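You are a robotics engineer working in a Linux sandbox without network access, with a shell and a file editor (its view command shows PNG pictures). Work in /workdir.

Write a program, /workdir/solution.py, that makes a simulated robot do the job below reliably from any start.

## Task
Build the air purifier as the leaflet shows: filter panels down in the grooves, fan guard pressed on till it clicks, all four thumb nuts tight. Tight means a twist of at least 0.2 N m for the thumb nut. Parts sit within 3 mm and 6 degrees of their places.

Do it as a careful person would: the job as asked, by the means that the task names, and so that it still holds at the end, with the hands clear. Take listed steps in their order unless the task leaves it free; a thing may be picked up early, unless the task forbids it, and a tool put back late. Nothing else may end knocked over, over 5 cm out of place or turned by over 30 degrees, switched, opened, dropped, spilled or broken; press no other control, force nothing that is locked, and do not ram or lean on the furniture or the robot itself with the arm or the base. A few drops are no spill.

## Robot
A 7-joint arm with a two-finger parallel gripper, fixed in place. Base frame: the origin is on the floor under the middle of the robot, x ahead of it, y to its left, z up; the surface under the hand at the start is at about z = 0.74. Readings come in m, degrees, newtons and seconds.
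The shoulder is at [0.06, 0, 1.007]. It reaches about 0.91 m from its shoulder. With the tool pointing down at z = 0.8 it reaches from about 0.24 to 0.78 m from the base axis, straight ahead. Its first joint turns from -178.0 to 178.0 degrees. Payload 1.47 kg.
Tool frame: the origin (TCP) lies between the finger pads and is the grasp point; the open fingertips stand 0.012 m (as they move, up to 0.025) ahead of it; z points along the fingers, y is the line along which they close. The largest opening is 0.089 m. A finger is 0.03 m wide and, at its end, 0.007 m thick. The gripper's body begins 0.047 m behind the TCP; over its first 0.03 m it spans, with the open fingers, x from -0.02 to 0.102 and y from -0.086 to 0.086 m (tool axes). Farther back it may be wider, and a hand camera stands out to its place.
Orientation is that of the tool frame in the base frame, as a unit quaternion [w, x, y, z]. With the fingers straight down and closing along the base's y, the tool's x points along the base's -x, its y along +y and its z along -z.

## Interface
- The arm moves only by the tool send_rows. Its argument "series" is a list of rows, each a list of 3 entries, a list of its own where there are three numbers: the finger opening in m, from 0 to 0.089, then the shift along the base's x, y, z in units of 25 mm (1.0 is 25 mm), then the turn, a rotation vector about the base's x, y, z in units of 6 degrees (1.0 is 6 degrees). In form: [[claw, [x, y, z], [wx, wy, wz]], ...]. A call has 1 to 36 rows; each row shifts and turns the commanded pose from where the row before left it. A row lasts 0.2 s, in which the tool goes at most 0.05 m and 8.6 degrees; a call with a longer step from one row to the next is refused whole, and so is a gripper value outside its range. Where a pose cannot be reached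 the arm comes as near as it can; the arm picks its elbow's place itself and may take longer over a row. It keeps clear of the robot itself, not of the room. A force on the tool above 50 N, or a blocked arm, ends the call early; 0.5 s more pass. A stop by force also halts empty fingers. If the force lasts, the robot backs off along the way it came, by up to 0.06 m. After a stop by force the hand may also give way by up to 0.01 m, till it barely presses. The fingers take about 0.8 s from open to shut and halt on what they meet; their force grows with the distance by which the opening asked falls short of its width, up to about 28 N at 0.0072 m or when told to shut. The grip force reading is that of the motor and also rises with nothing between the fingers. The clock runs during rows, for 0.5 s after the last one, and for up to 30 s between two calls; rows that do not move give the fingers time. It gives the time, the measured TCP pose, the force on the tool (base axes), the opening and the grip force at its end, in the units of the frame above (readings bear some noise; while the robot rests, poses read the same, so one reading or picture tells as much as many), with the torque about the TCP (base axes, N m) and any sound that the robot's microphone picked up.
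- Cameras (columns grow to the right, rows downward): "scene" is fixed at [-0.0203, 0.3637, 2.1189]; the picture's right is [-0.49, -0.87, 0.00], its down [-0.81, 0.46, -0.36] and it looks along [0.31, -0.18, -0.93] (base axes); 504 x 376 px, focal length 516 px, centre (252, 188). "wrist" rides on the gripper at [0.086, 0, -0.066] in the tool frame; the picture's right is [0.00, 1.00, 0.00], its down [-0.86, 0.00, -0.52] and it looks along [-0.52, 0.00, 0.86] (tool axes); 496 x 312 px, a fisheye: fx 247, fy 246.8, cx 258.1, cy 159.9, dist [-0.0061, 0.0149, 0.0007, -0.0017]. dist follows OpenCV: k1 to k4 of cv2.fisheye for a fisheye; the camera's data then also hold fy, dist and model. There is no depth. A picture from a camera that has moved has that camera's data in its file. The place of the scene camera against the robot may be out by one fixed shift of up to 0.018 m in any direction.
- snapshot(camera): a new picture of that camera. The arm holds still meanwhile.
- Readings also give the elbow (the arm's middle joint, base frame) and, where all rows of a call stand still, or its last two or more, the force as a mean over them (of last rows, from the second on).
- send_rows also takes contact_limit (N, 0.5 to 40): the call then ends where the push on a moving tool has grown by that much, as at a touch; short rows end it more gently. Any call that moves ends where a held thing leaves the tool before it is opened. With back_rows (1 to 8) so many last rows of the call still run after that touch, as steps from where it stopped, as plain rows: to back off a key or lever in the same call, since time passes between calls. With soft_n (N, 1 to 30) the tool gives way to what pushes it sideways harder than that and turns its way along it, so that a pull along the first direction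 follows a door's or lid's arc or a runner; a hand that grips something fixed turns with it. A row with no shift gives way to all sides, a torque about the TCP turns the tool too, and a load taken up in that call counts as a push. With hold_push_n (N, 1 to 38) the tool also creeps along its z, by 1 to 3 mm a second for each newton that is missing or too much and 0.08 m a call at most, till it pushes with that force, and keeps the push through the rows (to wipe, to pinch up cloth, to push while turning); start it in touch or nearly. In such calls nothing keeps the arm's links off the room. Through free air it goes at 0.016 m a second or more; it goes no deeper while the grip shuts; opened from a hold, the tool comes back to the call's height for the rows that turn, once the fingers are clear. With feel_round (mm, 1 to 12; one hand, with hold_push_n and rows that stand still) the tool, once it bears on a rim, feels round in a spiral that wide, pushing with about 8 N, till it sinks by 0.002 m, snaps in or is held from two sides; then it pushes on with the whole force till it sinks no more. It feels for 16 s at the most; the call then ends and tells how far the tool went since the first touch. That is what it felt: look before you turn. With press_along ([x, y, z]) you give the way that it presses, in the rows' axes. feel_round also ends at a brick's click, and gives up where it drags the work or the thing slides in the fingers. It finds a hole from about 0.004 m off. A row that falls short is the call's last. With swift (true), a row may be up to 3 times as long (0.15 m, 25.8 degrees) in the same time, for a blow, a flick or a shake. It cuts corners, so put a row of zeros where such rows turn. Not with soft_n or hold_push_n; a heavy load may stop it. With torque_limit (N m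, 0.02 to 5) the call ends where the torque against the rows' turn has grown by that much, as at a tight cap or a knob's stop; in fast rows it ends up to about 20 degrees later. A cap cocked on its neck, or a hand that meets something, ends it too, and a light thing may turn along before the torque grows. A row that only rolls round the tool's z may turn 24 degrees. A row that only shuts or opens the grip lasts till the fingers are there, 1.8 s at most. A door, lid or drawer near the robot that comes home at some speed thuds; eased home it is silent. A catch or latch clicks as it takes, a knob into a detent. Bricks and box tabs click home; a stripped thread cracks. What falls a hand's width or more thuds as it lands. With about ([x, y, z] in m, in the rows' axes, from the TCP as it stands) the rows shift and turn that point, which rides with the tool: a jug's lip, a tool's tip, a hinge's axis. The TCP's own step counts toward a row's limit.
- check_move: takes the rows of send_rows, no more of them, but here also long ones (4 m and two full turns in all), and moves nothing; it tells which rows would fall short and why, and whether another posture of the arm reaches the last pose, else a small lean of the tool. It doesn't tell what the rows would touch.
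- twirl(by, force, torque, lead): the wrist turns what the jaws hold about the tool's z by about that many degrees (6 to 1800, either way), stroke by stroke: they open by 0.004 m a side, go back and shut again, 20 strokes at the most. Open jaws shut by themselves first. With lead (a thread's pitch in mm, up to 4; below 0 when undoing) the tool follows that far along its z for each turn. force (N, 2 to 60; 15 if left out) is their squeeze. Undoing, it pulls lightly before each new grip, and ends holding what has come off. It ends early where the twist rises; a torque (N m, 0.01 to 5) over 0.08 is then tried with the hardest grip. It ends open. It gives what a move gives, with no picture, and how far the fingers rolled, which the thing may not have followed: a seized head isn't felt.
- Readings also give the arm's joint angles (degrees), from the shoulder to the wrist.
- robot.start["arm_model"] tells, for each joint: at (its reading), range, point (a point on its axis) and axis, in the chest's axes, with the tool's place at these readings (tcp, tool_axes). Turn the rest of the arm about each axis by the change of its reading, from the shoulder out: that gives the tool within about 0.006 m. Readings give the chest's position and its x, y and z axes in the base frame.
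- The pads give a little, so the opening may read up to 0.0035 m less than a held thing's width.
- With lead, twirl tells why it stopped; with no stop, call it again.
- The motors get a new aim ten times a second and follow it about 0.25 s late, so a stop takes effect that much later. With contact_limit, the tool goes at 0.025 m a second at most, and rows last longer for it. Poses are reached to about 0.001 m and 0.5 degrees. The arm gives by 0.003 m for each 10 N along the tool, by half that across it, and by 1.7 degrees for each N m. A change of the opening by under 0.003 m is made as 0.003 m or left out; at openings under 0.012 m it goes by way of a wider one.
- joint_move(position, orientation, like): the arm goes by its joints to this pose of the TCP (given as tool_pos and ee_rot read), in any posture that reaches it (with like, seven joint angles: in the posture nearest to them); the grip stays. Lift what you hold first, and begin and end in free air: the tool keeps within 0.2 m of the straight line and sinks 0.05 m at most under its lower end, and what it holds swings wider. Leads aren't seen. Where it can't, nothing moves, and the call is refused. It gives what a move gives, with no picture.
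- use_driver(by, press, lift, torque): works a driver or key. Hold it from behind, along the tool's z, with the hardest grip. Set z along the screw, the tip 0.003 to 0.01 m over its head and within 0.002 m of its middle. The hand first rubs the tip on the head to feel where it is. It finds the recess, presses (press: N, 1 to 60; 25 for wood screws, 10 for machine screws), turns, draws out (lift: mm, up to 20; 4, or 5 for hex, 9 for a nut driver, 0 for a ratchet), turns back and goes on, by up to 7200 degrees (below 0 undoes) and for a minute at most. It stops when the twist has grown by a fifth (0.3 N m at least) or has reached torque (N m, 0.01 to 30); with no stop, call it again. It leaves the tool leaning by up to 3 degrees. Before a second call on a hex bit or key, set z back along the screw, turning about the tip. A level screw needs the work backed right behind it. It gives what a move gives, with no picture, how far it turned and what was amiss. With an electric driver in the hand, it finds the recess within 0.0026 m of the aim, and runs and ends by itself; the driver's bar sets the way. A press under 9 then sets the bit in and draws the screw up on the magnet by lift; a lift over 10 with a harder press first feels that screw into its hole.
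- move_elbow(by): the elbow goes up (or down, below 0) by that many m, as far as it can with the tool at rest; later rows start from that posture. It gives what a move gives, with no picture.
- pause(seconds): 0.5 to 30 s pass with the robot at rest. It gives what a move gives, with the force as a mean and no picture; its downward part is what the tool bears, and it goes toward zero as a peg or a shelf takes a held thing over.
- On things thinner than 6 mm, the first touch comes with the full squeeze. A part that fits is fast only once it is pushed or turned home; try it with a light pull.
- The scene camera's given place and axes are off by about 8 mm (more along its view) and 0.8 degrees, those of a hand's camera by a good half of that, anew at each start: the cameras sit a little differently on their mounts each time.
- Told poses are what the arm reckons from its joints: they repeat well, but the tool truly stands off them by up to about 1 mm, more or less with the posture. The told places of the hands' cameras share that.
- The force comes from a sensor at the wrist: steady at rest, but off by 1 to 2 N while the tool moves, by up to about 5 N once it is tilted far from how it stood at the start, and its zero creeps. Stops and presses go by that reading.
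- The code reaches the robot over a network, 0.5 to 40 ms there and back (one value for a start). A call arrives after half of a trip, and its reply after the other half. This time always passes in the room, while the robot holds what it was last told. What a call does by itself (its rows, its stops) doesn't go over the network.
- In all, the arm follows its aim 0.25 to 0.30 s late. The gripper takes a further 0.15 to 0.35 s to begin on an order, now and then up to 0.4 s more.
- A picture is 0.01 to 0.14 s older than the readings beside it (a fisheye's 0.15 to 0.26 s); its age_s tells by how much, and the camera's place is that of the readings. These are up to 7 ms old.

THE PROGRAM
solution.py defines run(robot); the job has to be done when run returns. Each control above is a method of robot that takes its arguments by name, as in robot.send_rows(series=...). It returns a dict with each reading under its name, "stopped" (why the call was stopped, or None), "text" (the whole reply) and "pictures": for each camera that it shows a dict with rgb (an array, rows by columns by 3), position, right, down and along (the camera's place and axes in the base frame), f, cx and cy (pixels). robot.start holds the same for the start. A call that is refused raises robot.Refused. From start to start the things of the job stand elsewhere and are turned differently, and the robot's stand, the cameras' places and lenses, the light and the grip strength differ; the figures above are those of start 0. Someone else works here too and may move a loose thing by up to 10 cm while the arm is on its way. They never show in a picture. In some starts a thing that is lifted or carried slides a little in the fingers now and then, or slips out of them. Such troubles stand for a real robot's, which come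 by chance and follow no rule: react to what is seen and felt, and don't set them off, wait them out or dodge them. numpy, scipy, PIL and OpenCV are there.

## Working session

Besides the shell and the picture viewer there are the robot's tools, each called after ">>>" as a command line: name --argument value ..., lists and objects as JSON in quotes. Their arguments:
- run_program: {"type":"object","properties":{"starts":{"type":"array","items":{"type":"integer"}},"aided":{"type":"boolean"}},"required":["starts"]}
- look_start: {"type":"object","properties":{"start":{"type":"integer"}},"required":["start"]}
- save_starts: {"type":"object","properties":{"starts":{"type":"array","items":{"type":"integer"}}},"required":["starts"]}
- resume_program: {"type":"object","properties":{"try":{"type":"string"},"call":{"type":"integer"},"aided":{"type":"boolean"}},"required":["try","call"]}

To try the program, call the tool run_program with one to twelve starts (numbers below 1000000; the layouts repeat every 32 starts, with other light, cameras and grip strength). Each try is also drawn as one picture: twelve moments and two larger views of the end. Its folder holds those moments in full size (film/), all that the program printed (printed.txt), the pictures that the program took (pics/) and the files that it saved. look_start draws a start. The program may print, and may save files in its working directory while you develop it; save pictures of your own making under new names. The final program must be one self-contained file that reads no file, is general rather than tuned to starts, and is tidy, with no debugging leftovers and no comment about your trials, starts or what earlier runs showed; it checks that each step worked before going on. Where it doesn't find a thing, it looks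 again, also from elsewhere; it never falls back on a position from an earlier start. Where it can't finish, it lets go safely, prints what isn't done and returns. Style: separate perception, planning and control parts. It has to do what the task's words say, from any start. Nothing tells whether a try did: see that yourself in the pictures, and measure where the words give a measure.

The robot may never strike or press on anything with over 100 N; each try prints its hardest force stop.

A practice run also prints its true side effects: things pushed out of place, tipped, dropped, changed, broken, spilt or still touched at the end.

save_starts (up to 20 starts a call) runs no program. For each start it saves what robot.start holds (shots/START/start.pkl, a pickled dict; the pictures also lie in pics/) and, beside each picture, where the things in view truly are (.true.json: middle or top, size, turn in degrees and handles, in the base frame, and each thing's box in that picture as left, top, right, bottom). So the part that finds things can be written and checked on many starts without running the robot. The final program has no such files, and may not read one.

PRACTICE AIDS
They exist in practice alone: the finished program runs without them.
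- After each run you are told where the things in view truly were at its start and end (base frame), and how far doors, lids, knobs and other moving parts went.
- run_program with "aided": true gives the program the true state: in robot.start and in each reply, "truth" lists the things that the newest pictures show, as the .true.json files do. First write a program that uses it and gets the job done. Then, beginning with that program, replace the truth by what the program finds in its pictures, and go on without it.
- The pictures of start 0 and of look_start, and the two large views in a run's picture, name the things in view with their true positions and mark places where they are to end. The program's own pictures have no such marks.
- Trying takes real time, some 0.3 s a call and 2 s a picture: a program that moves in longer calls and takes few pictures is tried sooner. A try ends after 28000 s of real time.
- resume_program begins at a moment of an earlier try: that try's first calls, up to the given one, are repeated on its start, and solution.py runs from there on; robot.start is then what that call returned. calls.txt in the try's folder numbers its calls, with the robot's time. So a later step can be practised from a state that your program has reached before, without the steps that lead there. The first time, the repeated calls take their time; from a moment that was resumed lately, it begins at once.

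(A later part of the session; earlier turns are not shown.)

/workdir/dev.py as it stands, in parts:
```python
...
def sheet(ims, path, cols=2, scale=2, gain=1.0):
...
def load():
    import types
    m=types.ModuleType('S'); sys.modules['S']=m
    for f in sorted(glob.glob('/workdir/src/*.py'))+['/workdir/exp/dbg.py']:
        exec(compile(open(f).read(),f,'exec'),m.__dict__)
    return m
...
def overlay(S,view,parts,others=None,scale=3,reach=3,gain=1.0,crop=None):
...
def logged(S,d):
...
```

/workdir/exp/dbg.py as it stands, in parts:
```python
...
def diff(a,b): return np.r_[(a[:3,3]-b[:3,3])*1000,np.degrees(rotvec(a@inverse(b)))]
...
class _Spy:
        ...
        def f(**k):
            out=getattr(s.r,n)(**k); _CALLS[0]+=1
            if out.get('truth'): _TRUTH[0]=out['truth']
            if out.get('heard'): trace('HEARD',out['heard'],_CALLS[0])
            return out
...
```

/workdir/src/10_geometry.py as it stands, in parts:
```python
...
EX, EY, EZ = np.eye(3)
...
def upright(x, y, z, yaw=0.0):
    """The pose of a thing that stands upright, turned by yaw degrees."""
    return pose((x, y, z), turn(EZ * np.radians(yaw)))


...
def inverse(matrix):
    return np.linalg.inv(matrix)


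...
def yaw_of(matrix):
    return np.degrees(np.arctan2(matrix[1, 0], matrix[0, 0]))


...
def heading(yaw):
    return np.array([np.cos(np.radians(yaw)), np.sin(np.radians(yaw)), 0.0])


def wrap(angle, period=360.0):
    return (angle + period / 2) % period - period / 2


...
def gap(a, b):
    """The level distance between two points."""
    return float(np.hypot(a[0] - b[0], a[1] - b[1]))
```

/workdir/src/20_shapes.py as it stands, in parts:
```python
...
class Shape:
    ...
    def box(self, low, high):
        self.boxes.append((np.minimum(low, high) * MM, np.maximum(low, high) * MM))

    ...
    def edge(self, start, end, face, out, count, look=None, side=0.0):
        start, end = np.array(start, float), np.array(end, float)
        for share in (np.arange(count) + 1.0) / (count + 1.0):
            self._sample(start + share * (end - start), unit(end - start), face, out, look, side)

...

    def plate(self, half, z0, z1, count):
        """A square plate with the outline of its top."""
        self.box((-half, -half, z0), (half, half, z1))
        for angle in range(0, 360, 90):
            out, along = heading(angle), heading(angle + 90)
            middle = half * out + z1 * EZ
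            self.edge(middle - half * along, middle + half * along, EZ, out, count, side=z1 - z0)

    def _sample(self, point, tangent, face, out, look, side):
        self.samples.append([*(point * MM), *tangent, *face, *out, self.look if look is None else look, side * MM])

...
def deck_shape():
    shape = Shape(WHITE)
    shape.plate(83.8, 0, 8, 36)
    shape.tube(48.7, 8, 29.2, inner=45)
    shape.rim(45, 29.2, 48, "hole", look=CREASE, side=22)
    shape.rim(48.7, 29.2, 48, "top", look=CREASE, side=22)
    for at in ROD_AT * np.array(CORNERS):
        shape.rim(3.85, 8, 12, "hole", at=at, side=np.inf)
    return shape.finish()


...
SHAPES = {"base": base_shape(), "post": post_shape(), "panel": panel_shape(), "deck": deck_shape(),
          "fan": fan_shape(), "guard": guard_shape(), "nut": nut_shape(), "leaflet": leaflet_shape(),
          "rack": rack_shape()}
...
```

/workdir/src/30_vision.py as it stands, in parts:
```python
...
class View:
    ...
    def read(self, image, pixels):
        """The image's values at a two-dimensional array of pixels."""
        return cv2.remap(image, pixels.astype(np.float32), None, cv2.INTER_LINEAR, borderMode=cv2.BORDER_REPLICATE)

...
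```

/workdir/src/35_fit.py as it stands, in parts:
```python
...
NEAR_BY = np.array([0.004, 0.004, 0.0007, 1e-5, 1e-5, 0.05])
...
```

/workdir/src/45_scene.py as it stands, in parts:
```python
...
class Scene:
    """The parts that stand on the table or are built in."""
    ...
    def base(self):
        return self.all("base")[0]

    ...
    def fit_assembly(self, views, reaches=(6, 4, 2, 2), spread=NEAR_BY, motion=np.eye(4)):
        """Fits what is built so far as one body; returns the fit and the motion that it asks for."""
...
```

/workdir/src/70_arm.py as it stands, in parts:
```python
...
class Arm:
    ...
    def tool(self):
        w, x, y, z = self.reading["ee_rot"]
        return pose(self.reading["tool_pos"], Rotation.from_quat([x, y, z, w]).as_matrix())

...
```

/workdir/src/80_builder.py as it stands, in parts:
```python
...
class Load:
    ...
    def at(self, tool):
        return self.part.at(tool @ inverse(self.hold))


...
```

```bash
cd /workdir; sed -n '/STEP nut 551/,$p' runs/016_start1/out.txt | cut -c1-160; grep -E "sits|held" runs/016_start1/out.txt | grep -E "sits" | cut -c1-120
```

```text
STEP nut 551
nut 6.00 [543.7 -331.4 740.0] tilt 0.00 lean [0.0 0.0 -0.0]
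 go #553 t1379 z54.6 off[0.2 0.4 -0.2] F[0.0 -0.5 -0.9] w42.0  
  confirm nut 0.85 79 [-0.4 0.7 0.0 -0.0 -0.0 0.0] vs truth 0.4 1.3 0.0 yaw 0.0 tilt 0.0/0
 down #556 t1382 z28.2 off[-0.1 0.1 -0.1] F[0.1 -0.3 -0.5] w42.0  
  confirm nut 0.71 80 [-0.9 -0.2 -0.0 -0.0 -0.0 -0.0] vs truth -0.5 1.1 0.0 yaw 0.0 tilt 0.0/0
 shut #558 t1384 z28.3 off[-0.1 0.1 -0.0] F[0.1 -0.4 -0.4] w26.8  
  hold [0.5 -0.3 -0.1 0.1 0.1 -0.0] vs truth -0.2 0.6 -0.0 yaw 0.0 tilt 0.0/0
 go #560 t1392 z187.5 off[0.0 0.0 0.1] F[-0.3 -0.3 -0.7] w26.8  
  held 1 0.81 64 [-0.0 -0.0 -0.3 0.0 -0.0 0.0] vs truth -0.7 0.6 -0.1 yaw 0.0 tilt 0.0/0
  assembly 0.56 133 0.23 [-0.2 -3.2 0.1 -0.0 -0.0 -0.0] vs truth 2.1 0.7 2.7 yaw -0.0 tilt 0.0/0
  held 1 0.81 63 [-0.0 0.0 -0.1 0.0 -0.0 -0.0] vs truth -0.1 0.4 0.3 yaw 0.0 tilt 0.0/0
 lowered #565 t1396 z162.3 off[0.1 -0.4 0.0] F[-0.2 -0.6 0.1] w26.8 stopped in row 6: touch 
  held 1 0.91 54 [-0.0 -0.0 -0.1 0.0 -0.0 0.0] vs truth -1.2 -0.4 -0.5 yaw 0.0 tilt 0.0/0
 height 1.93 centre [-0.2 -0.1 0.0]
  sideways [0.5 0.5] #569 t1402 z162.5 off[0.2 -0.3 0.2] F[-0.2 -0.5 -0.6] w26.8  
  slide [-0.9 -1.0 3.1] #571 t1404 z162.4 off[0.1 -0.8 1.3] F[-0.9 -1.4 2.4] w26.8  
  slide [-1.0 -0.0 0.6] #572 t1406 z161.2 off[-0.0 0.3 0.1] F[-1.1 -0.4 -0.1] w26.8  
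 lowered #573 t1407 z161.5 off[0.3 0.3 0.0] F[-0.3 -0.5 0.1] w26.8 stopped in row 2: touch 
  slide [-0.9 -0.2 0.6] #575 t1409 z161.0 off[0.0 0.1 0.4] F[-1.0 -0.6 -0.1] w26.8 stopped in row 4: touch 
 lowered #576 t1410 z161.0 off[0.0 0.1 0.0] F[-0.2 -0.5 -0.3] w26.8 stopped in row 2: touch 
  slide [-1.1 -2.6 3.0] #578 t1413 z160.9 off[0.4 -0.8 1.0] F[-1.2 -3.0 2.2] w26.8  
  slide [-2.4 0.5 3.8] #580 t1415 z160.6 off[-0.4 1.4 0.7] F[-2.4 0.1 3.0] w26.8  
  slide [-4.0 -2.7 4.8] #581 t1417 z160.4 off[-0.9 -0.7 0.5] F[-4.1 -3.1 4.0] w26.8 stopped in row 6: touch 
 lowered #583 t1419 z157.4 off[-0.9 -1.0 0.0] F[-0.1 -0.5 -0.6] w26.8 stopped in row 2: touch 
  held 1 0.91 53 [-0.0 -0.0 0.0 0.0 -0.0 0.0] vs truth -0.8 -0.3 -0.7 yaw 0.0 tilt 0.3/0
 height -2.81 centre [-0.9 1.5 0.0]
  sideways [-2.5 3.4] #587 t1425 z157.4 off[-1.0 -1.0 0.0] F[-0.5 -0.9 -0.5] w26.8  
  assembly 0.87 142 0.23 [-2.5 -1.2 -3.6 -0.0 0.0 -0.0] vs truth -0.4 -0.5 -0.9 yaw -0.0 tilt 0.0/0
  sits nut 0.87 68 [0.4 0.9 0.9 -0.0 -0.0 -0.0] vs truth -0.2 -0.2 -0.1 yaw 0.0 tilt 0.0/0
STEP nut 590
 twirl 1060.00 7 #593 t1496 z153.8 off[0.0 0.0 0.0] F[-0.1 -0.8 -1.2] w40.4   None
 twirl 900.00 6 #594 t1559 z150.8 off[0.0 0.0 0.0] F[-0.3 -0.9 -0.5] w40.8   None
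 twirl 206.00 4 #595 t1594 z150.4 off[0.0 0.0 0.0] F[-0.2 -0.7 -0.4] w40.0   the twist at the wrist rose to the torque asked for
  assembly 0.99 107 0.20 [-0.2 0.2 0.0 -0.0 0.0 -0.2] vs truth 0.4 -0.4 -0.9 yaw -0.2 tilt 0.0/0
  sits nut 0.91 66 [-0.5 -0.1 -1.3 0.0 -0.0 -0.0] vs truth -0.6 -0.8 -1.7 yaw 0.0 tilt 0.0/0
 go #599 t1599 z285.7 off[0.3 -0.0 0.1] F[-0.3 -0.9 -0.4] w43.2  
cpu 36.66
  sits post 0.80 91 [0.5 0.2 0.5 0.0 0.0 -0.4] vs truth 0.7 0.8 0.3 yaw 0.8 tilt 0.0/0
  sits post 0.81 85 [0.4 0.3 0.4 0.0 0.0 0.1] vs truth -0.1 0.3 -0.3 yaw 0.1 tilt 0.0/0
  sits post 0.79 89 [0.0 0.0 0.0 -0.0 0.0 -0.1] vs truth -0.0 -0.2 0.1 yaw 0.0 tilt 0.0/0
  sits post 0.89 88 [0.3 0.1 1.0 -0.0 -0.0 0.1] vs truth 0.7 0.2 1.3 yaw -0.2 tilt 0.0/0
  sits panel 0.86 70 [1.7 0.2 3.8 -0.0 0.0 0.0] vs truth 0.3 0.0 3.6 yaw -0.3 tilt 0.0/0
  sits panel 0.87 279 [1.1 0.3 0.0 -0.0 0.0 -0.1] vs truth 0.6 0.3 0.3 yaw -0.3 tilt 0.0/0
  sits panel 0.90 73 [0.4 0.2 3.5 -0.0 0.0 -0.2] vs truth -0.1 1.0 4.8 yaw -0.2 tilt 0.0/0
  sits panel 0.84 279 [0.2 0.1 -0.2 -0.0 -0.0 0.0] vs truth -0.3 -0.0 0.2 yaw -0.1 tilt 0.0/0
  sits panel 0.98 62 [0.2 -1.3 -1.1 0.0 0.0 0.4] vs truth 0.2 -0.0 0.1 yaw 0.5 tilt 0.0/0
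  sits panel 0.91 74 [0.1 0.2 3.0 -0.0 0.0 -0.4] vs truth -0.7 0.9 3.6 yaw -0.4 tilt 0.0/0
  sits panel 0.69 232 [0.6 -0.3 -0.2 0.0 0.0 -0.1] vs truth -0.1 0.2 0.1 yaw -0.1 tilt 0.0/0
  sits deck 0.81 164 [-0.0 -0.0 -0.0 0.0 -0.0 0.1] vs truth -0.0 0.3 -0.5 yaw -0.1 tilt 0.0/0
  sits fan 0.75 65 [0.4 0.4 -0.7 -0.0 0.0 0.0] vs truth -0.8 -0.6 -0.0 yaw 0.0 tilt 0.0/0
  sits guard 0.84 99 [0.2 -0.1 0.3 -0.0 -0.0 -0.0] vs truth 0.7 0.4 -0.1 yaw 0.0 tilt 0.0/0
  sits guard 0.88 88 [0.3 0.2 0.3 0.0 -0.0 -0.0] vs truth 0.0 -0.1 -0.4 yaw 0.0 tilt 0.0/0
  sits nut 0.88 68 [-0.1 0.3 -0.3 0.0 -0.0 -0.0] vs truth -0.7 -0.5 -0.8 yaw 0.0 tilt 0.0/0
  sits nut 0.92 66 [-0.2 -0.7 -1.3 0.0 -0.0 0.0] vs truth -0.4 -1.1 -1.1 yaw 0.0 tilt 0.0/0
  sits nut 0.94 66 [0.7 0.8 0.9 -0.0 -0.0 -0.0] vs truth 0.5 -0.3 0.1 yaw 0.0 tilt 0.0/0
  sits nut 0.91 66 [0.2 0.8 0.1 -0.0 -0.0 -0.0] vs truth 0.6 -0.2 -0.0 yaw 0.0 tilt 0.0/0
  sits nut 0.81 68 [-0.1 0.5 -0.5 0.0 -0.0 -0.0] vs truth -0.5 0.4 -1.0 yaw 0.0 tilt 0.0/0
  sits nut 0.72 67 [-0.4 -1.1 1.1 0.0 -0.0 -0.0] vs truth 1.2 2.3 4.1 yaw 0.0 tilt 0.0/0
  sits nut 0.87 68 [0.4 0.9 0.9 -0.0 -0.0 -0.0] vs truth -0.2 -0.2 -0.1 yaw 0.0 tilt 0.0/0
  sits nut 0.91 66 [-0.5 -0.1 -1.3 0.0 -0.0 -0.0] vs truth -0.6 -0.8 -1.7 yaw 0.0 tilt 0.0/0
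```

```bash
cd /workdir; sed -n '/STEP nut 543/,/STEP nut 551/p' runs/016_start1/out.txt | cut -c1-160; grep -h "assembly" runs/016_start*/out.txt | awk '$2>0.5' | sed 's/\[.*\]//' | awk '{printf "%s/%s/%s:(%s %s %s) ", $2,$3,$4,$7,$8,$9} END {print ""}'
python - <<'E'
import dev,numpy as np
S=dev.load(); V=dev.logged(S,'016_start1'); print([k for k in V if k>520])
ims=[]
for k in (550,561):
    k=min(V,key=lambda c:abs(c-k)); v=V[k]
    ims.append(dev.overlay(S,v,[p for p in v.parts if p.kind in('deck','guard')],v.parts,scale=2))
dev.sheet(ims,'tmp.png',cols=1,scale=1)
E
```

```text
STEP nut 543
 twirl 1060.00 7 #546 t1270 z154.0 off[0.0 0.0 0.0] F[0.2 -0.5 -0.7] w39.2   None
 twirl 900.00 6 #547 t1332 z151.2 off[0.0 0.0 0.0] F[-0.1 -0.3 -0.5] w40.0   None
 twirl 206.00 4 #548 t1367 z150.6 off[0.0 0.0 0.0] F[-0.1 -0.4 -0.9] w39.2   the twist at the wrist rose to the torque asked for
  assembly 0.74 98 0.30 [2.5 4.1 3.0 0.0 -0.0 0.4] vs truth 2.3 3.9 2.6 yaw -0.0 tilt 0.0/0
  sits nut 0.72 67 [-0.4 -1.1 1.1 0.0 -0.0 -0.0] vs truth 1.2 2.3 4.1 yaw 0.0 tilt 0.0/0
STEP nut 551
0.95/176/0.22:(-1.4 0.5 -1.5) 0.86/262/0.13:(-0.5 0.6 -0.5) 0.96/144/0.25:(-0.2 0.1 -0.9) 0.89/201/0.15:(-0.3 0.4 -1.0) 0.85/333/0.17:(-0.2 -0.0 -1.2) 0.83/374/0.11:(-0.1 0.1 -0.2) 0.92/271/0.21:(0.5 0.5 -0.7) 0.90/308/0.13:(0.7 0.5 -0.0) 0.81/386/0.13:(-0.2 1.1 -1.0) 0.80/526/0.09:(-0.2 0.2 -0.8) 0.83/2006/0.07:(0.5 0.4 -0.4) 0.81/403/0.13:(0.4 0.9 -0.1) 0.79/532/0.09:(0.6 1.4 0.6) 0.81/2116/0.07:(0.6 0.5 -0.2) 0.81/463/0.12:(0.1 0.4 0.2) 0.82/548/0.08:(0.3 0.6 0.6) 0.73/438/0.13:(0.7 0.1 -0.7) 0.74/557/0.09:(0.9 0.5 -0.1) 0.74/2472/0.07:(0.9 0.3 -0.3) 0.71/257/0.21:(0.6 0.4 0.1) 0.82/168/0.17:(0.0 0.3 -0.4) 0.93/112/0.20:(0.3 0.2 -0.4) 0.96/145/0.20:(-0.1 0.0 -0.4) 1.00/46/4.02:(-0.2 0.2 -0.4) 0.98/147/0.24:(0.2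 0.1 -0.2) 0.91/178/0.18:(0.6 0.5 -0.0) 0.92/183/0.18:(-0.2 -0.3 -0.4) 0.77/119/0.31:(-0.3 -0.0 -0.1) 0.88/293/0.14:(-0.4 -0.1 -0.2) 0.83/139/0.34:(-0.1 -0.1 -0.3) 0.84/172/0.19:(0.0 0.0 -0.2) 0.86/140/0.18:(-0.4 -0.2 -0.6) 0.89/161/0.19:(-0.6 0.3 -0.7) 0.78/131/0.25:(-0.1 0.3 -0.5) 0.87/93/0.29:(-0.5 0.3 -0.6) 0.83/113/0.32:(-0.2 0.8 -0.4) 0.74/98/0.30:(2.3 3.9 2.6) 0.56/133/0.23:(2.1 0.7 2.7) 0.87/142/0.23:(-0.4 -0.5 -0.9) 0.99/107/0.20:(0.4 -0.4 -0.9) 0.95/174/0.21:(-1.0 -0.2 -0.6) 0.85/253/0.12:(-0.8 -0.4 0.1) 0.98/141/0.25:(-0.5 0.1 -0.3) 0.90/202/0.14:(-0.3 -0.3 -0.0) 0.86/340/0.16:(-0.2 -0.8 -0.4) 0.77/366/0.12:(-0.0 -0.7 -0.4) 0.92/260/0.21:(0.3 -0.3 -0.3) 0.91/288/0.13:(0.8 -0.1 0.4) 0.84/411/0.11:(-0.4 0.2 -0.2) 0.85/544/0.08:(-0.4 -0.0 -0.5) 0.85/419/0.11:(-0.3 0.3 -0.4) 0.83/541/0.08:(0.4 0.2 0.2) 0.84/470/0.11:(-0.4 0.6 -0.5) 0.86/566/0.08:(-0.4 0.3 -0.1) 0.81/462/0.11:(-0.6 -0.2 -0.7) 0.77/583/0.08:(-0.1 -0.1 -0.3) 0.77/1483/0.10:(-1.0 0.1 -0.3) 0.87/187/0.20:(-0.6 0.5 -0.5) 0.87/197/0.13:(0.2 0.3 -0.3) 0.95/127/0.16:(-0.0 0.3 -0.2) 0.90/196/0.14:(0.1 0.1 -0.2) 1.00/85/0.18:(-0.2 0.2 -0.4) 0.91/206/0.14:(0.0 0.3 -0.5) 0.95/213/0.14:(-0.4 0.2 -0.3) 0.80/110/0.26:(-0.2 0.5 -0.3) 0.78/112/0.38:(-0.1 0.3 -0.6) 0.94/98/0.21:(-0.6 0.3 -0.7) 0.86/147/0.16:(-0.8 -0.3 -0.2) 0.86/166/0.17:(-0.7 -0.2 -0.4) 0.73/91/0.31:(-0.7 -0.4 -0.1) 0.88/98/0.22:(-0.2 0.0 -0.1) 0.74/97/0.29:(1.2 0.9 0.1) 0.79/142/0.22:(0.3 -0.0 -0.1) 0.97/99/0.19:(-0.8 0.4 -0.6) 0.98/95/0.23:(-0.6 -0.2 -0.5) 0.53/83/0.30:(-0.7 -3.9 1.9) 
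[537, 543, 551, 554, 557, 561, 563, 566, 584, 590, 598]
```

View /workdir/tmp.png

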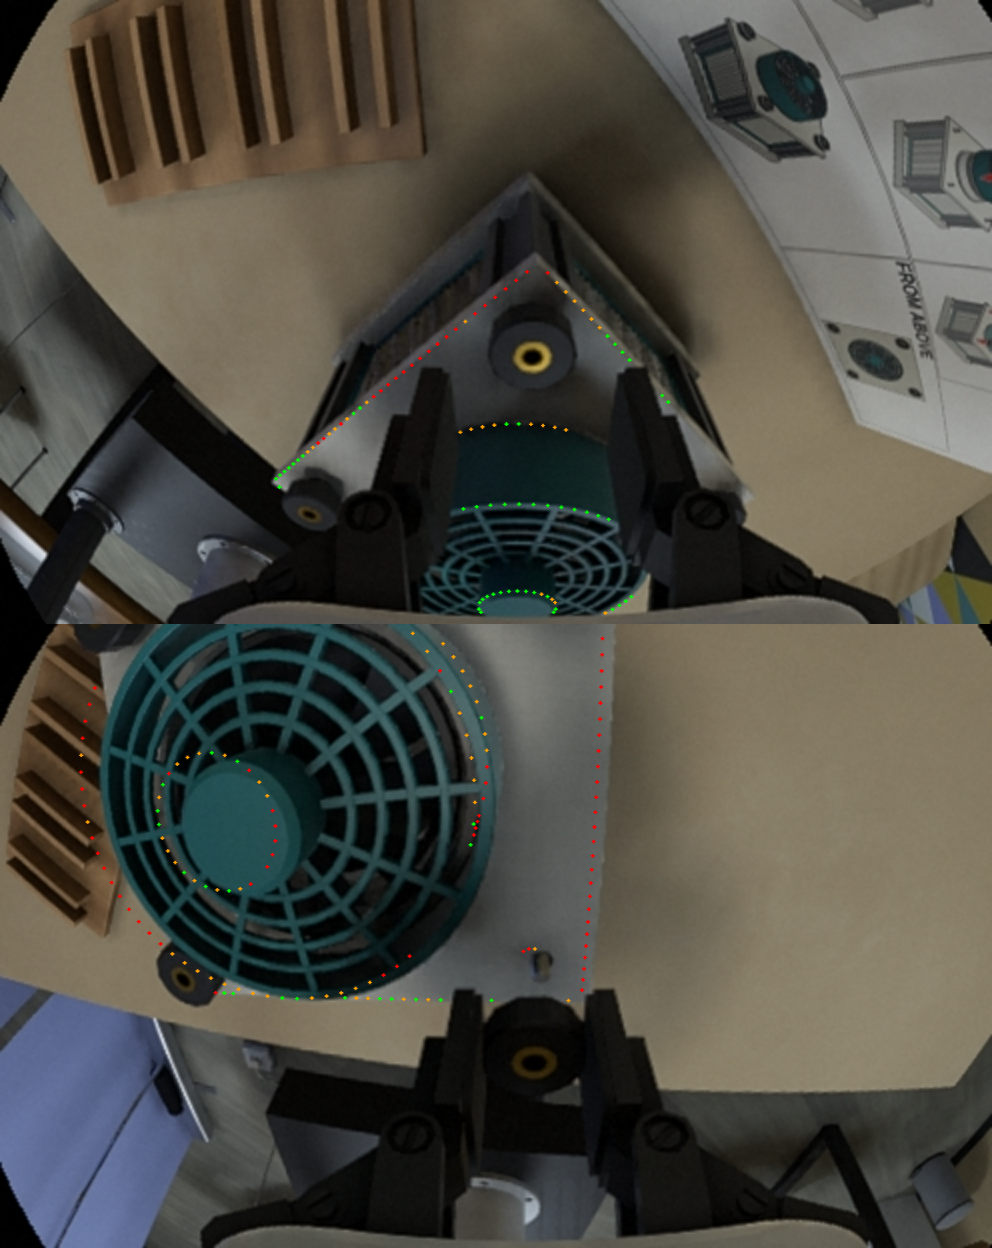

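```bash
cd /workdir; ls runs; cat > t7.py <<'E'
import dev,numpy as np,sys,glob,os
S=dev.load(); rng=np.random.default_rng(0)
def cases(d):
    V=dev.logged(S,d)
    for c,v in V.items():
        T=[t for t in v.truth if t['name']=='purifier base']; B=[p for p in v.parts if p.kind=='base']
        if not T or not B or S.gap(v.tool[:3,3],B[0].position)>0.13 or v.tool[2,3]>1.0: continue
        t=T[0]; b=B[0]; yaw=S.wrap(t['yaw']-S.yaw_of(b.pose),90)+S.yaw_of(b.pose)
        yield c,v,S.upright(*t['centre'][:2],0.74,yaw)
def test(runs,stage,label):
    E=[];skip=0
    for d in runs:
        for c,v,true in cases(d):
            kinds={p.kind for p in v.parts if p.seat is not None}
            st='guard' if 'guard' in kinds else 'deck' if 'deck' in kinds else 'open'
            if st!=stage: continue
            sc=S.Scene(); sc.parts=[]
            b=[p for p in v.parts if p.kind=='base'][0]
            r=np.random.default_rng(c); m=true@S.upright(*r.normal(0,0.001,2),0,r.normal(0,0.5))@S.inverse(b.pose)
            for p in v.parts:
                q=p.at(m@p.pose if p is b or p.seat is not None else p.pose); q.seat=p.seat; sc.parts.append(q)
            fit,mo=sc.fit_assembly([v])
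            if fit.doubt<0.0003 and fit.agreement>0.55: E.append(np.r_[S.diff(mo@sc.base.pose,true)[[0,1,2,5]],fit.agreement,c,int(d[:3]),int(d[9:])])
            else: skip+=1
    E=np.array(E); e=np.hypot(E[:,0],E[:,1])
    print(label,stage,'n',len(E),'skip',skip,'xy med %.2f p90 %.2f max %.2f'%(np.median(e),np.percentile(e,90),e.max()),'z %.2f+-%.2f'%(E[:,2].mean(),E[:,2].std()),'yaw sd %.2f'%E[:,3].std(),'agr %.2f'%E[:,4].mean(),[tuple(np.round(x,1).tolist()) for x in E[e>1.8]])
    return E
if __name__=='__main__':
    runs=[os.path.basename(os.path.dirname(f)) for f in sorted(glob.glob('runs/01[136]_start*/log.pkl'))]
    for st in sys.argv[1:]: test(runs,st,'')
E
time python t7.py open deck guard
```

```text
002_start9
003_start9
004_start9
005_start9
006_start0
006_start1
006_start10
006_start13
006_start15
006_start2
006_start3
006_start4
006_start6
006_start8
007_start9
008_start9
009_start9
010_start9
011_start0
011_start1
011_start2
011_start3
011_start4
011_start5
011_start6
011_start7
012_start9
013_start9
014_start9
015_start9
016_start1
016_start9
 open n 745 skip 112 xy med 1.49 p90 1.90 max 2.53 z -0.74+-0.61 yaw sd 0.41 agr 0.86 [(-0.9, -2.0, -1.5, 0.6, 1.0, 49.0, 11.0, 0.0), (-0.4, -2.0, -0.1, 0.7, 0.9, 52.0, 11.0, 0.0), (1.7, 0.8, -0.3, -0.4, 0.6, 201.0, 11.0, 1.0), (0.5, 1.8, -0.4, -0.7, 0.9, 40.0, 11.0, 2.0), (1.2, 1.5, -0.2, -0.6, 0.9, 45.0, 11.0, 2.0), (0.5, 1.8, 0.8, -0.7, 0.9, 57.0, 11.0, 2.0), (2.0, 0.3, 0.1, -0.6, 0.9, 93.0, 11.0, 2.0), (1.9, 0.1, 0.0, -0.6, 0.9, 101.0, 11.0, 2.0), (2.2, -0.2, 0.4, -0.5, 0.9, 104.0, 11.0, 2.0), (2.0, 0.1, -0.2, -0.6, 0.9, 107.0, 11.0, 2.0), (1.8, 1.2, 0.2, -0.5, 0.8, 176.0, 11.0, 2.0), (0.5, 2.0, -0.3, -0.7, 0.8, 231.0, 11.0, 2.0), (0.3, 1.8, -0.6, -0.8, 0.8, 233.0, 11.0, 2.0), (-1.7, -1.1, -1.3, 0.3, 0.9,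 48.0, 11.0, 3.0), (-1.7, -0.8, -0.2, 0.5, 0.9, 53.0, 11.0, 3.0), (-1.3, -1.3, -0.4, 0.1, 0.9, 107.0, 11.0, 3.0), (-1.5, -1.2, -0.3, 0.4, 1.0, 134.0, 11.0, 3.0), (-1.6, -1.0, -1.5, -0.0, 1.0, 269.0, 11.0, 3.0), (-1.8, -0.8, -0.3, -0.4, 1.0, 432.0, 11.0, 3.0), (-1.6, -0.8, -0.5, -0.5, 1.0, 435.0, 11.0, 3.0), (-1.7, -1.0, -0.5, -0.4, 1.0, 438.0, 11.0, 3.0), (-1.6, -0.9, -0.3, -0.5, 1.0, 441.0, 11.0, 3.0), (-2.0, -0.8, -0.2, -0.4, 1.0, 444.0, 11.0, 3.0), (-2.0, -0.3, -0.4, -0.3, 1.0, 450.0, 11.0, 3.0), (-1.7, -1.8, -1.1, 0.2, 0.6, 517.0, 11.0, 3.0), (-1.4, -1.9, -0.5, 0.4, 0.7, 519.0, 11.0, 3.0), (-1.7, -1.1, -0.1, 0.1, 0.8, 522.0, 11.0, 3.0), (-1.5, -1.6, -0.2, -0.1, 0.7, 525.0, 11.0, 3.0), (-0.7, -2.4, -1.1, 0.2, 0.7, 540.0, 11.0, 3.0), (-0.1, -2.0, -1.1, 0.2, 0.7, 543.0, 11.0, 3.0), (-0.4, -1.8, -1.1, 1.2, 0.7, 546.0, 11.0, 3.0), (-1.6, -0.9, -1.5, 1.0, 0.8, 564.0, 11.0, 3.0), (-1.8, -0.8, -1.3, 0.9, 0.9, 588.0, 11.0, 3.0), (-2.0, -0.6, -1.2, 1.0, 0.8, 606.0, 11.0, 3.0), (-1.7, -0.8, -1.5, 1.0, 0.9, 618.0, 11.0, 3.0), (-1.7, -0.8, -1.2, 0.9, 0.8, 627.0, 11.0, 3.0), (-1.6, -1.1, -0.9, 1.1, 0.9, 639.0, 11.0, 3.0), (-1.6, -0.9, -1.1, 1.1, 0.8, 660.0, 11.0, 3.0), (-1.5, -0.9, -1.4, 1.0, 0.8, 684.0, 11.0, 3.0), (-1.7, -1.0, -1.3, 1.0, 0.8, 720.0, 11.0, 3.0), (-2.0, -1.0, -1.2, 1.0, 0.8, 729.0, 11.0, 3.0), (-1.6, -1.1, -1.7, 1.0, 0.8, 748.0, 11.0, 3.0), (-1.7, -0.9, -1.2, 1.0, 0.8, 753.0, 11.0, 3.0), (-2.1, -1.0, -1.4, 0.9, 0.8, 759.0, 11.0, 3.0), (-1.5, -0.9, -1.4, 1.0, 0.8, 768.0, 11.0, 3.0), (-1.6, -1.0, -1.3, 1.1, 0.8, 771.0, 11.0, 3.0), (-1.5, -1.1, -1.2, 0.1, 0.8, 777.0, 11.0, 3.0), (-1.6, -1.1, -1.5, 0.0, 0.9, 780.0, 11.0, 3.0), (-1.6, -0.9, -1.2, 0.0, 0.8, 783.0, 11.0, 3.0), (-1.8, -0.6, -1.3, 0.1, 0.9, 789.0, 11.0, 3.0), (-1.9, -0.9, -1.4, 0.0, 0.8, 792.0, 11.0, 3.0),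 (-1.6, -1.0, -1.3, 0.1, 0.8, 810.0, 11.0, 3.0), (-1.6, -1.3, -1.1, 0.0, 0.9, 813.0, 11.0, 3.0), (-1.7, -0.8, -1.5, 0.0, 0.8, 843.0, 11.0, 3.0), (-1.6, -1.2, -1.2, 0.1, 0.8, 846.0, 11.0, 3.0), (-1.3, -1.3, -1.0, 0.1, 0.8, 849.0, 11.0, 3.0), (-1.6, -0.9, -1.3, 0.0, 0.8, 858.0, 11.0, 3.0), (-1.6, -1.2, -1.3, 0.1, 0.9, 864.0, 11.0, 3.0), (-1.5, -1.1, -1.1, 0.0, 0.8, 867.0, 11.0, 3.0), (-1.6, -1.3, -1.2, 0.0, 0.8, 885.0, 11.0, 3.0), (-1.6, -0.9, -1.2, 0.1, 0.9, 894.0, 11.0, 3.0), (-1.6, -1.0, -1.4, 0.1, 0.9, 903.0, 11.0, 3.0), (-1.5, -1.1, -1.4, 0.0, 0.8, 942.0, 11.0, 3.0), (-1.6, -1.0, -1.1, 0.0, 0.8, 948.0, 11.0, 3.0), (-1.9, -1.0, -1.6, -0.0, 0.8, 951.0, 11.0, 3.0), (-1.7, -1.1, -1.3, -0.0, 0.9, 957.0, 11.0, 3.0), (-1.5, -1.1, -1.2, 0.0, 0.8, 960.0, 11.0, 3.0), (-1.6, -1.0, -1.2, -0.0, 0.8, 963.0, 11.0, 3.0), (-1.5, -1.2, -1.3, 0.1, 0.9, 975.0, 11.0, 3.0), (-1.8, -1.2, -0.9, -0.0, 0.8, 978.0, 11.0, 3.0), (-1.6, -0.7, -1.4, 0.0, 0.8, 981.0, 11.0, 3.0), (-1.7, -0.7, -1.5, 0.0, 0.8, 984.0, 11.0, 3.0), (-1.4, -1.1, -1.4, 0.0, 0.9, 987.0, 11.0, 3.0), (-1.4, -1.2, -1.5, 0.1, 0.9, 990.0, 11.0, 3.0), (-1.8, -1.0, -1.4, 0.1, 0.8, 993.0, 11.0, 3.0), (-1.5, -1.1, -0.7, 0.0, 0.9, 1027.0, 11.0, 3.0), (-1.7, -1.0, -1.4, 0.1, 0.8, 1038.0, 11.0, 3.0), (-1.5, -0.9, -1.4, 0.0, 0.9, 1056.0, 11.0, 3.0), (-1.6, -1.2, -1.2, 0.1, 0.9, 1059.0, 11.0, 3.0), (-1.6, -1.1, -1.2, 0.0, 0.8, 1062.0, 11.0, 3.0), (-1.6, -1.3, -1.1, 0.0, 0.8, 1071.0, 11.0, 3.0), (-1.6, -0.9, -1.1, 0.1, 0.8, 1104.0, 11.0, 3.0), (-2.2, -0.7, -1.7, -0.0, 0.8, 1146.0, 11.0, 3.0), (-1.7, -0.8, -1.3, 0.0, 0.8, 1164.0, 11.0, 3.0), (-1.6, -1.1, -1.6, 0.0, 0.8, 1179.0, 11.0, 3.0), (-1.6, -1.1, -1.2, 0.0, 0.8, 1185.0, 11.0, 3.0), (-1.5, -1.1, -1.4, -0.0, 0.9, 1191.0, 11.0, 3.0), (-1.7, -1.1, -1.6, 0.0, 0.9, 1215.0, 11.0, 3.0), (-1.6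, -1.3, -1.1, 0.0, 0.8, 1218.0, 11.0, 3.0), (-1.4, -1.3, -1.3, 0.0, 0.8, 1221.0, 11.0, 3.0), (-1.8, -1.0, -1.1, 0.0, 0.8, 1242.0, 11.0, 3.0), (-2.2, -1.3, -1.3, -0.1, 0.8, 1257.0, 11.0, 3.0), (-1.7, -0.9, -1.4, 0.1, 0.8, 1260.0, 11.0, 3.0), (-1.4, -1.1, -1.3, 0.1, 0.8, 1269.0, 11.0, 3.0), (-1.6, -1.1, -1.5, 0.1, 0.8, 1281.0, 11.0, 3.0), (-1.4, -1.2, -1.1, 0.1, 0.8, 1287.0, 11.0, 3.0), (-1.6, -1.2, -1.1, 0.1, 0.8, 1290.0, 11.0, 3.0), (-1.7, -1.0, -1.5, 0.0, 0.8, 1308.0, 11.0, 3.0), (-1.7, -0.8, -1.3, 0.1, 0.8, 1326.0, 11.0, 3.0), (-1.6, -1.0, -1.5, 0.0, 0.8, 1335.0, 11.0, 3.0), (-1.5, -1.3, -1.1, 0.0, 0.8, 1341.0, 11.0, 3.0), (-1.3, -1.3, -1.1, 0.1, 0.9, 1347.0, 11.0, 3.0), (-1.5, -1.1, -1.1, -0.0, 0.8, 1350.0, 11.0, 3.0), (-1.6, -1.3, -1.7, 0.0, 0.8, 1371.0, 11.0, 3.0), (-1.8, -1.0, -1.3, 0.1, 0.8, 1419.0, 11.0, 3.0), (-1.7, -0.8, -1.3, 0.0, 0.9, 1422.0, 11.0, 3.0), (-1.7, -1.1, -1.3, 0.0, 0.9, 1434.0, 11.0, 3.0), (-1.7, -0.9, -1.2, 0.1, 0.8, 1452.0, 11.0, 3.0), (-2.1, -1.2, -1.2, -0.0, 0.8, 1470.0, 11.0, 3.0), (-1.5, -1.2, -1.3, 0.0, 0.8, 1492.0, 11.0, 3.0), (-1.6, -0.8, -1.4, 0.0, 0.8, 1497.0, 11.0, 3.0), (-1.6, -1.2, -1.0, 0.1, 0.8, 1506.0, 11.0, 3.0), (-1.5, -1.0, -1.2, 0.1, 0.8, 1509.0, 11.0, 3.0), (-1.6, -1.3, -1.3, 0.0, 0.8, 1512.0, 11.0, 3.0), (-1.6, -1.2, -0.9, -0.1, 0.8, 1518.0, 11.0, 3.0), (-1.5, -1.0, -1.6, 0.1, 0.9, 1530.0, 11.0, 3.0), (-1.7, -1.1, -1.3, 0.1, 0.9, 1539.0, 11.0, 3.0), (-1.7, -0.9, -1.4, 0.1, 0.8, 1545.0, 11.0, 3.0), (-1.6, -0.9, -1.3, 0.2, 0.9, 1554.0, 11.0, 3.0), (-1.5, -1.0, -1.4, 0.0, 0.8, 1557.0, 11.0, 3.0), (-1.7, -1.0, -1.2, 0.0, 0.8, 1569.0, 11.0, 3.0), (-1.5, -1.1, -1.9, 0.1, 0.8, 1587.0, 11.0, 3.0), (-1.7, -0.8, -1.4, 0.0, 0.8, 1590.0, 11.0, 3.0), (-1.7, -1.0, -1.5, 0.0, 0.8, 1593.0, 11.0, 3.0), (-1.6, -1.2, -1.3, 0.0, 0.8, 1605.0, 11.0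, 3.0), (-2.1, -0.6, -1.4, 0.0, 0.8, 1611.0, 11.0, 3.0), (-1.9, -0.8, -1.3, 0.1, 0.9, 1641.0, 11.0, 3.0), (-1.9, -1.1, -1.0, -0.0, 0.9, 1656.0, 11.0, 3.0), (-1.5, -1.0, -1.3, 0.0, 0.8, 1659.0, 11.0, 3.0), (1.0, -1.8, -0.2, -0.2, 0.8, 174.0, 11.0, 5.0), (1.4, -1.3, -0.7, -0.3, 0.9, 184.0, 11.0, 5.0), (1.2, -1.6, -0.8, -0.3, 0.9, 186.0, 11.0, 5.0), (1.4, -1.4, -0.3, -0.3, 0.9, 189.0, 11.0, 5.0), (1.3, -1.6, -0.9, -0.3, 0.9, 192.0, 11.0, 5.0), (1.3, -1.4, -0.2, -0.3, 0.9, 195.0, 11.0, 5.0), (1.2, -1.4, -0.1, -0.3, 0.9, 198.0, 11.0, 5.0), (1.0, -1.6, -0.3, -0.2, 0.9, 201.0, 11.0, 5.0), (0.8, -1.7, -0.3, -0.3, 0.9, 211.0, 11.0, 5.0), (0.9, -1.6, -0.4, -0.3, 0.8, 219.0, 11.0, 5.0), (0.8, -1.7, -0.1, -0.3, 0.8, 229.0, 11.0, 5.0), (1.1, -1.6, 0.1, -0.2, 0.8, 231.0, 11.0, 5.0), (1.3, -1.4, 0.2, -0.3, 0.8, 237.0, 11.0, 5.0), (1.3, -1.4, 0.2, -0.2, 0.8, 247.0, 11.0, 5.0), (1.3, -1.3, 0.3, -0.3, 0.8, 270.0, 11.0, 5.0)]
 deck n 36 skip 4 xy med 1.10 p90 1.49 max 2.52 z 0.08+-0.20 yaw sd 0.72 agr 0.93 [(-2.5, -0.3, 0.1, -0.2, 0.8, 336.0, 16.0, 1.0)]
 guard n 121 skip 66 xy med 1.43 p90 4.07 max 4.88 z 0.23+-0.63 yaw sd 0.63 agr 0.84 [(2.7, 4.0, 1.2, -1.3, 0.7, 429.0, 11.0, 2.0), (2.6, 3.4, 1.1, -1.3, 0.7, 432.0, 11.0, 2.0), (2.9, 3.6, 1.7, -1.2, 0.7, 435.0, 11.0, 2.0), (2.4, 3.8, 1.6, -1.2, 0.6, 456.0, 11.0, 2.0), (2.6, 3.8, 1.3, -1.2, 0.7, 477.0, 11.0, 2.0), (2.4, 3.2, 1.0, -1.3, 0.7, 486.0, 11.0, 2.0), (-1.2, 1.5, 0.1, -0.1, 0.8, 494.0, 11.0, 2.0), (1.6, -1.0, 0.3, -1.3, 0.9, 509.0, 11.0, 2.0), (1.7, -0.9, 0.3, -1.3, 0.9, 512.0, 11.0, 2.0), (1.4, -1.1, 0.2, -1.4, 0.9, 515.0, 11.0, 2.0), (1.6, -0.8, 0.1, -1.2, 0.9, 518.0, 11.0, 2.0), (1.6, -0.8, 0.1, -1.4, 0.9, 523.0, 11.0, 2.0), (1.5, -1.2, 0.1, -1.5, 0.9, 529.0, 11.0, 2.0), (4.1, -0.4, 1.9, 0.8, 0.6, 544.0, 11.0, 2.0), (-0.7, -1.7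, -0.0, -1.5, 1.0, 575.0, 11.0, 2.0), (4.4, 0.9, 0.4, -0.3, 0.6, 422.0, 11.0, 5.0), (4.5, 0.9, 0.3, -0.3, 0.6, 425.0, 11.0, 5.0), (4.3, 0.7, 0.2, -0.3, 0.6, 443.0, 11.0, 5.0), (3.5, 0.7, 0.4, -0.4, 0.7, 454.0, 11.0, 5.0), (1.2, 2.6, 2.1, -0.1, 0.8, 460.0, 11.0, 5.0), (3.5, 0.9, -0.2, -0.3, 0.7, 478.0, 11.0, 5.0), (3.5, 0.9, -0.0, -0.3, 0.7, 481.0, 11.0, 5.0), (1.1, -1.6, 0.1, 0.1, 0.7, 285.0, 11.0, 6.0), (3.2, -3.3, -0.3, 0.2, 0.7, 287.0, 11.0, 6.0), (4.1, -1.9, 1.4, 1.1, 0.8, 343.0, 11.0, 6.0), (1.1, -1.8, -0.1, -0.1, 0.9, 353.0, 11.0, 6.0), (1.1, -1.8, -0.3, -0.1, 0.9, 355.0, 11.0, 6.0), (4.4, 0.3, -0.2, -0.2, 0.7, 422.0, 16.0, 1.0), (2.4, 4.1, 3.6, -0.1, 0.7, 551.0, 16.0, 1.0), (2.6, -1.3, 1.6, -0.2, 0.7, 373.0, 16.0, 9.0), (2.5, 2.2, 1.0, -0.4, 0.6, 397.0, 16.0, 9.0), (-1.8, 0.4, -0.2, -0.0, 1.0, 445.0, 16.0, 9.0)]
real	1m42.426s
user	1m40.161s
sys	0m1.823s
```

```bash
cd /workdir; sed -i "s/,\[tuple(np.round(x,1).tolist()) for x in E\[e>1.8\]\])/,'>2.5:',int((e>2.5).sum()),[(int(x[6]),int(x[7]),int(x[5])) for x in E[e>2.5]][:6])/" t7.py
cat > t7b.py <<'E'
import t7,glob,os,numpy as np,functools
S=t7.S; t7.cases=functools.lru_cache(None)(lambda d,f=t7.cases:list(f(d)))
runs=[os.path.basename(os.path.dirname(f)) for f in sorted(glob.glob('runs/01[136]_start*/log.pkl')) if 'start3' not in f]
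def reshape(lower,crease):
    sh=S.deck_shape.__wrapped__() if hasattr(S.deck_shape,'__wrapped__') else S.deck_shape()
    rows=sh.samples; outer=np.isclose(rows[:,13],0.008); new=rows[outer].copy()
    add=[]
    if lower:
        low=new.copy(); low[:,2]=0.0003; low[:,6:9]=new[:,9:12]; low[:,9:12]=-S.EZ; low[:,13]=0; add.append(low)
    if crease:
        rows[outer,13]=0; c=new.copy(); c[:,12]=S.CREASE
        if crease==2: add.append(c)
    sh.samples=np.vstack([rows]+add); S.SHAPES['deck'].samples=sh.samples
def go(label):
    for st in ('guard','deck'): t7.test(runs,st,label)
go('now')
reshape(1,0); go('lower')
reshape(1,1); go('lower, no near top')
S.NEAR_BY[2]=0.0002; go('  + z .2')
reshape(1,0); go('lower, z .2')
E
time python t7b.py
```

```text
now guard n 121 skip 66 xy med 1.43 p90 4.07 max 4.88 z 0.23+-0.63 yaw sd 0.63 agr 0.84 >2.5: 20 [(11, 2, 429), (11, 2, 432), (11, 2, 435), (11, 2, 456), (11, 2, 477), (11, 2, 486)]
now deck n 36 skip 4 xy med 1.10 p90 1.49 max 2.52 z 0.08+-0.20 yaw sd 0.72 agr 0.93 >2.5: 1 [(16, 1, 336)]
lower guard n 173 skip 14 xy med 1.32 p90 1.79 max 4.14 z 0.25+-0.54 yaw sd 0.61 agr 0.85 >2.5: 3 [(11, 6, 311), (16, 1, 509), (16, 1, 537)]
lower deck n 40 skip 0 xy med 1.04 p90 1.44 max 1.69 z 0.06+-0.21 yaw sd 0.69 agr 0.93 >2.5: 0 []
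lower, no near top guard n 175 skip 12 xy med 1.26 p90 1.68 max 4.01 z 0.21+-0.46 yaw sd 0.60 agr 0.90 >2.5: 3 [(11, 6, 311), (16, 1, 509), (16, 1, 537)]
lower, no near top deck n 40 skip 0 xy med 1.04 p90 1.44 max 1.69 z 0.06+-0.21 yaw sd 0.69 agr 0.93 >2.5: 0 []
  + z .2 guard n 173 skip 14 xy med 1.27 p90 1.68 max 4.04 z 0.08+-0.22 yaw sd 0.60 agr 0.90 >2.5: 1 [(16, 1, 537)]
  + z .2 deck n 40 skip 0 xy med 1.04 p90 1.45 max 1.70 z 0.05+-0.16 yaw sd 0.69 agr 0.94 >2.5: 0 []
lower, z .2 guard n 173 skip 14 xy med 1.31 p90 1.67 max 4.15 z 0.08+-0.22 yaw sd 0.61 agr 0.85 >2.5: 1 [(16, 1, 537)]
lower, z .2 deck n 40 skip 0 xy med 1.04 p90 1.45 max 1.70 z 0.05+-0.16 yaw sd 0.69 agr 0.94 >2.5: 0 []
real	0m55.639s
user	0m54.592s
sys	0m1.048s
```

```bash
cd /workdir; python - <<'E'
p='src/20_shapes.py'; s=open(p).read()
old=s[s.index("    def plate(self"):s.index("    def _sample(self")]
new='''    def plate(self, half, z0, z1, count, raised=False):
        """A square plate with the outline of its top or, if it stands raised, with its whole outline."""
        self.box((-half, -half, z0), (half, half, z1))
        for angle in range(0, 360, 90):
            out, along = heading(angle), heading(angle + 90)
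            top, foot = half * out + z1 * EZ, half * out + (z0 + 0.3) * EZ
            self.edge(top - half * along, top + half * along, EZ, out, count, side=0 if raised else z1 - z0)
            if raised:
                self.edge(foot - half * along, foot + half * along, out, -EZ, count)

'''
s=s.replace(old,new).replace("shape.plate(83.8, 0, 8, 36)","shape.plate(83.8, 0, 8, 36, raised=True)")
open(p,'w').write(s)
E
cat > t7b.py <<'E'
import t7,glob,os,numpy as np,functools
S=t7.S; t7.cases=functools.lru_cache(None)(lambda d,f=t7.cases:list(f(d)))
runs=['016_start1','016_start9','011_start0','011_start4','011_start6','011_start7']
for z in (0.0007,0.0002):
    S.NEAR_BY[2]=z
    for r in runs[:2]+[runs[2:]]:
        for st in ('open','guard'): t7.test([r] if isinstance(r,str) else r,st,'%s %s'%(z,r if isinstance(r,str) else 'rest'))
E
time python t7b.py; python - <<'E'
import dev
S=dev.load(); V=dev.logged(S,'016_start1'); v=V[537]; print([t for t in v.truth if 'base' in t['name']])
ims=[dev.overlay(S,v,[p for p in v.parts if p.kind in('deck','guard','nut')],v.parts,scale=2)]
dev.sheet(ims,'tmp.png',cols=1,scale=1)
E
```

```text
0.0007 016_start1 open n 49 skip 4 xy med 0.70 p90 1.20 max 1.58 z -0.15+-0.48 yaw sd 0.16 agr 0.87 >2.5: 0 []
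0.0007 016_start1 guard n 22 skip 6 xy med 0.51 p90 1.42 max 4.01 z 0.16+-0.76 yaw sd 0.12 agr 0.88 >2.5: 2 [(16, 1, 509), (16, 1, 537)]
0.0007 016_start9 open n 37 skip 4 xy med 0.55 p90 1.02 max 1.55 z -0.00+-0.34 yaw sd 0.16 agr 0.87 >2.5: 0 []
0.0007 016_start9 guard n 22 skip 2 xy med 1.08 p90 1.66 max 1.87 z 0.12+-0.34 yaw sd 0.27 agr 0.87 >2.5: 0 []
0.0007 rest open n 50 skip 10 xy med 0.98 p90 1.48 max 2.19 z -0.35+-0.44 yaw sd 0.32 agr 0.85 >2.5: 0 []
0.0007 rest guard n 38 skip 4 xy med 1.36 p90 1.72 max 2.66 z 0.22+-0.51 yaw sd 0.12 agr 0.93 >2.5: 1 [(11, 6, 311)]
0.0002 016_start1 open n 49 skip 4 xy med 0.68 p90 1.15 max 1.53 z -0.05+-0.30 yaw sd 0.16 agr 0.87 >2.5: 0 []
0.0002 016_start1 guard n 21 skip 7 xy med 0.49 p90 0.85 max 4.04 z -0.05+-0.17 yaw sd 0.11 agr 0.87 >2.5: 1 [(16, 1, 537)]
0.0002 016_start9 open n 37 skip 4 xy med 0.54 p90 0.97 max 1.59 z 0.02+-0.23 yaw sd 0.16 agr 0.86 >2.5: 0 []
0.0002 016_start9 guard n 21 skip 3 xy med 1.15 p90 1.69 max 1.84 z 0.02+-0.18 yaw sd 0.27 agr 0.87 >2.5: 0 []
0.0002 rest open n 49 skip 11 xy med 0.93 p90 1.44 max 2.00 z -0.15+-0.21 yaw sd 0.32 agr 0.85 >2.5: 0 []
0.0002 rest guard n 38 skip 4 xy med 1.35 p90 1.56 max 2.03 z 0.02+-0.23 yaw sd 0.12 agr 0.94 >2.5: 0 []
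[{'name': 'purifier base', 'centre': [0.508, 0.08, 0.807], 'size': [0.168, 0.168, 0.134], 'yaw': 98.0, 'tilt': 0, 'foot_top_z': [0.74, 0.874]}]
real	0m40.633s
user	0m40.186s
sys	0m0.581s
```

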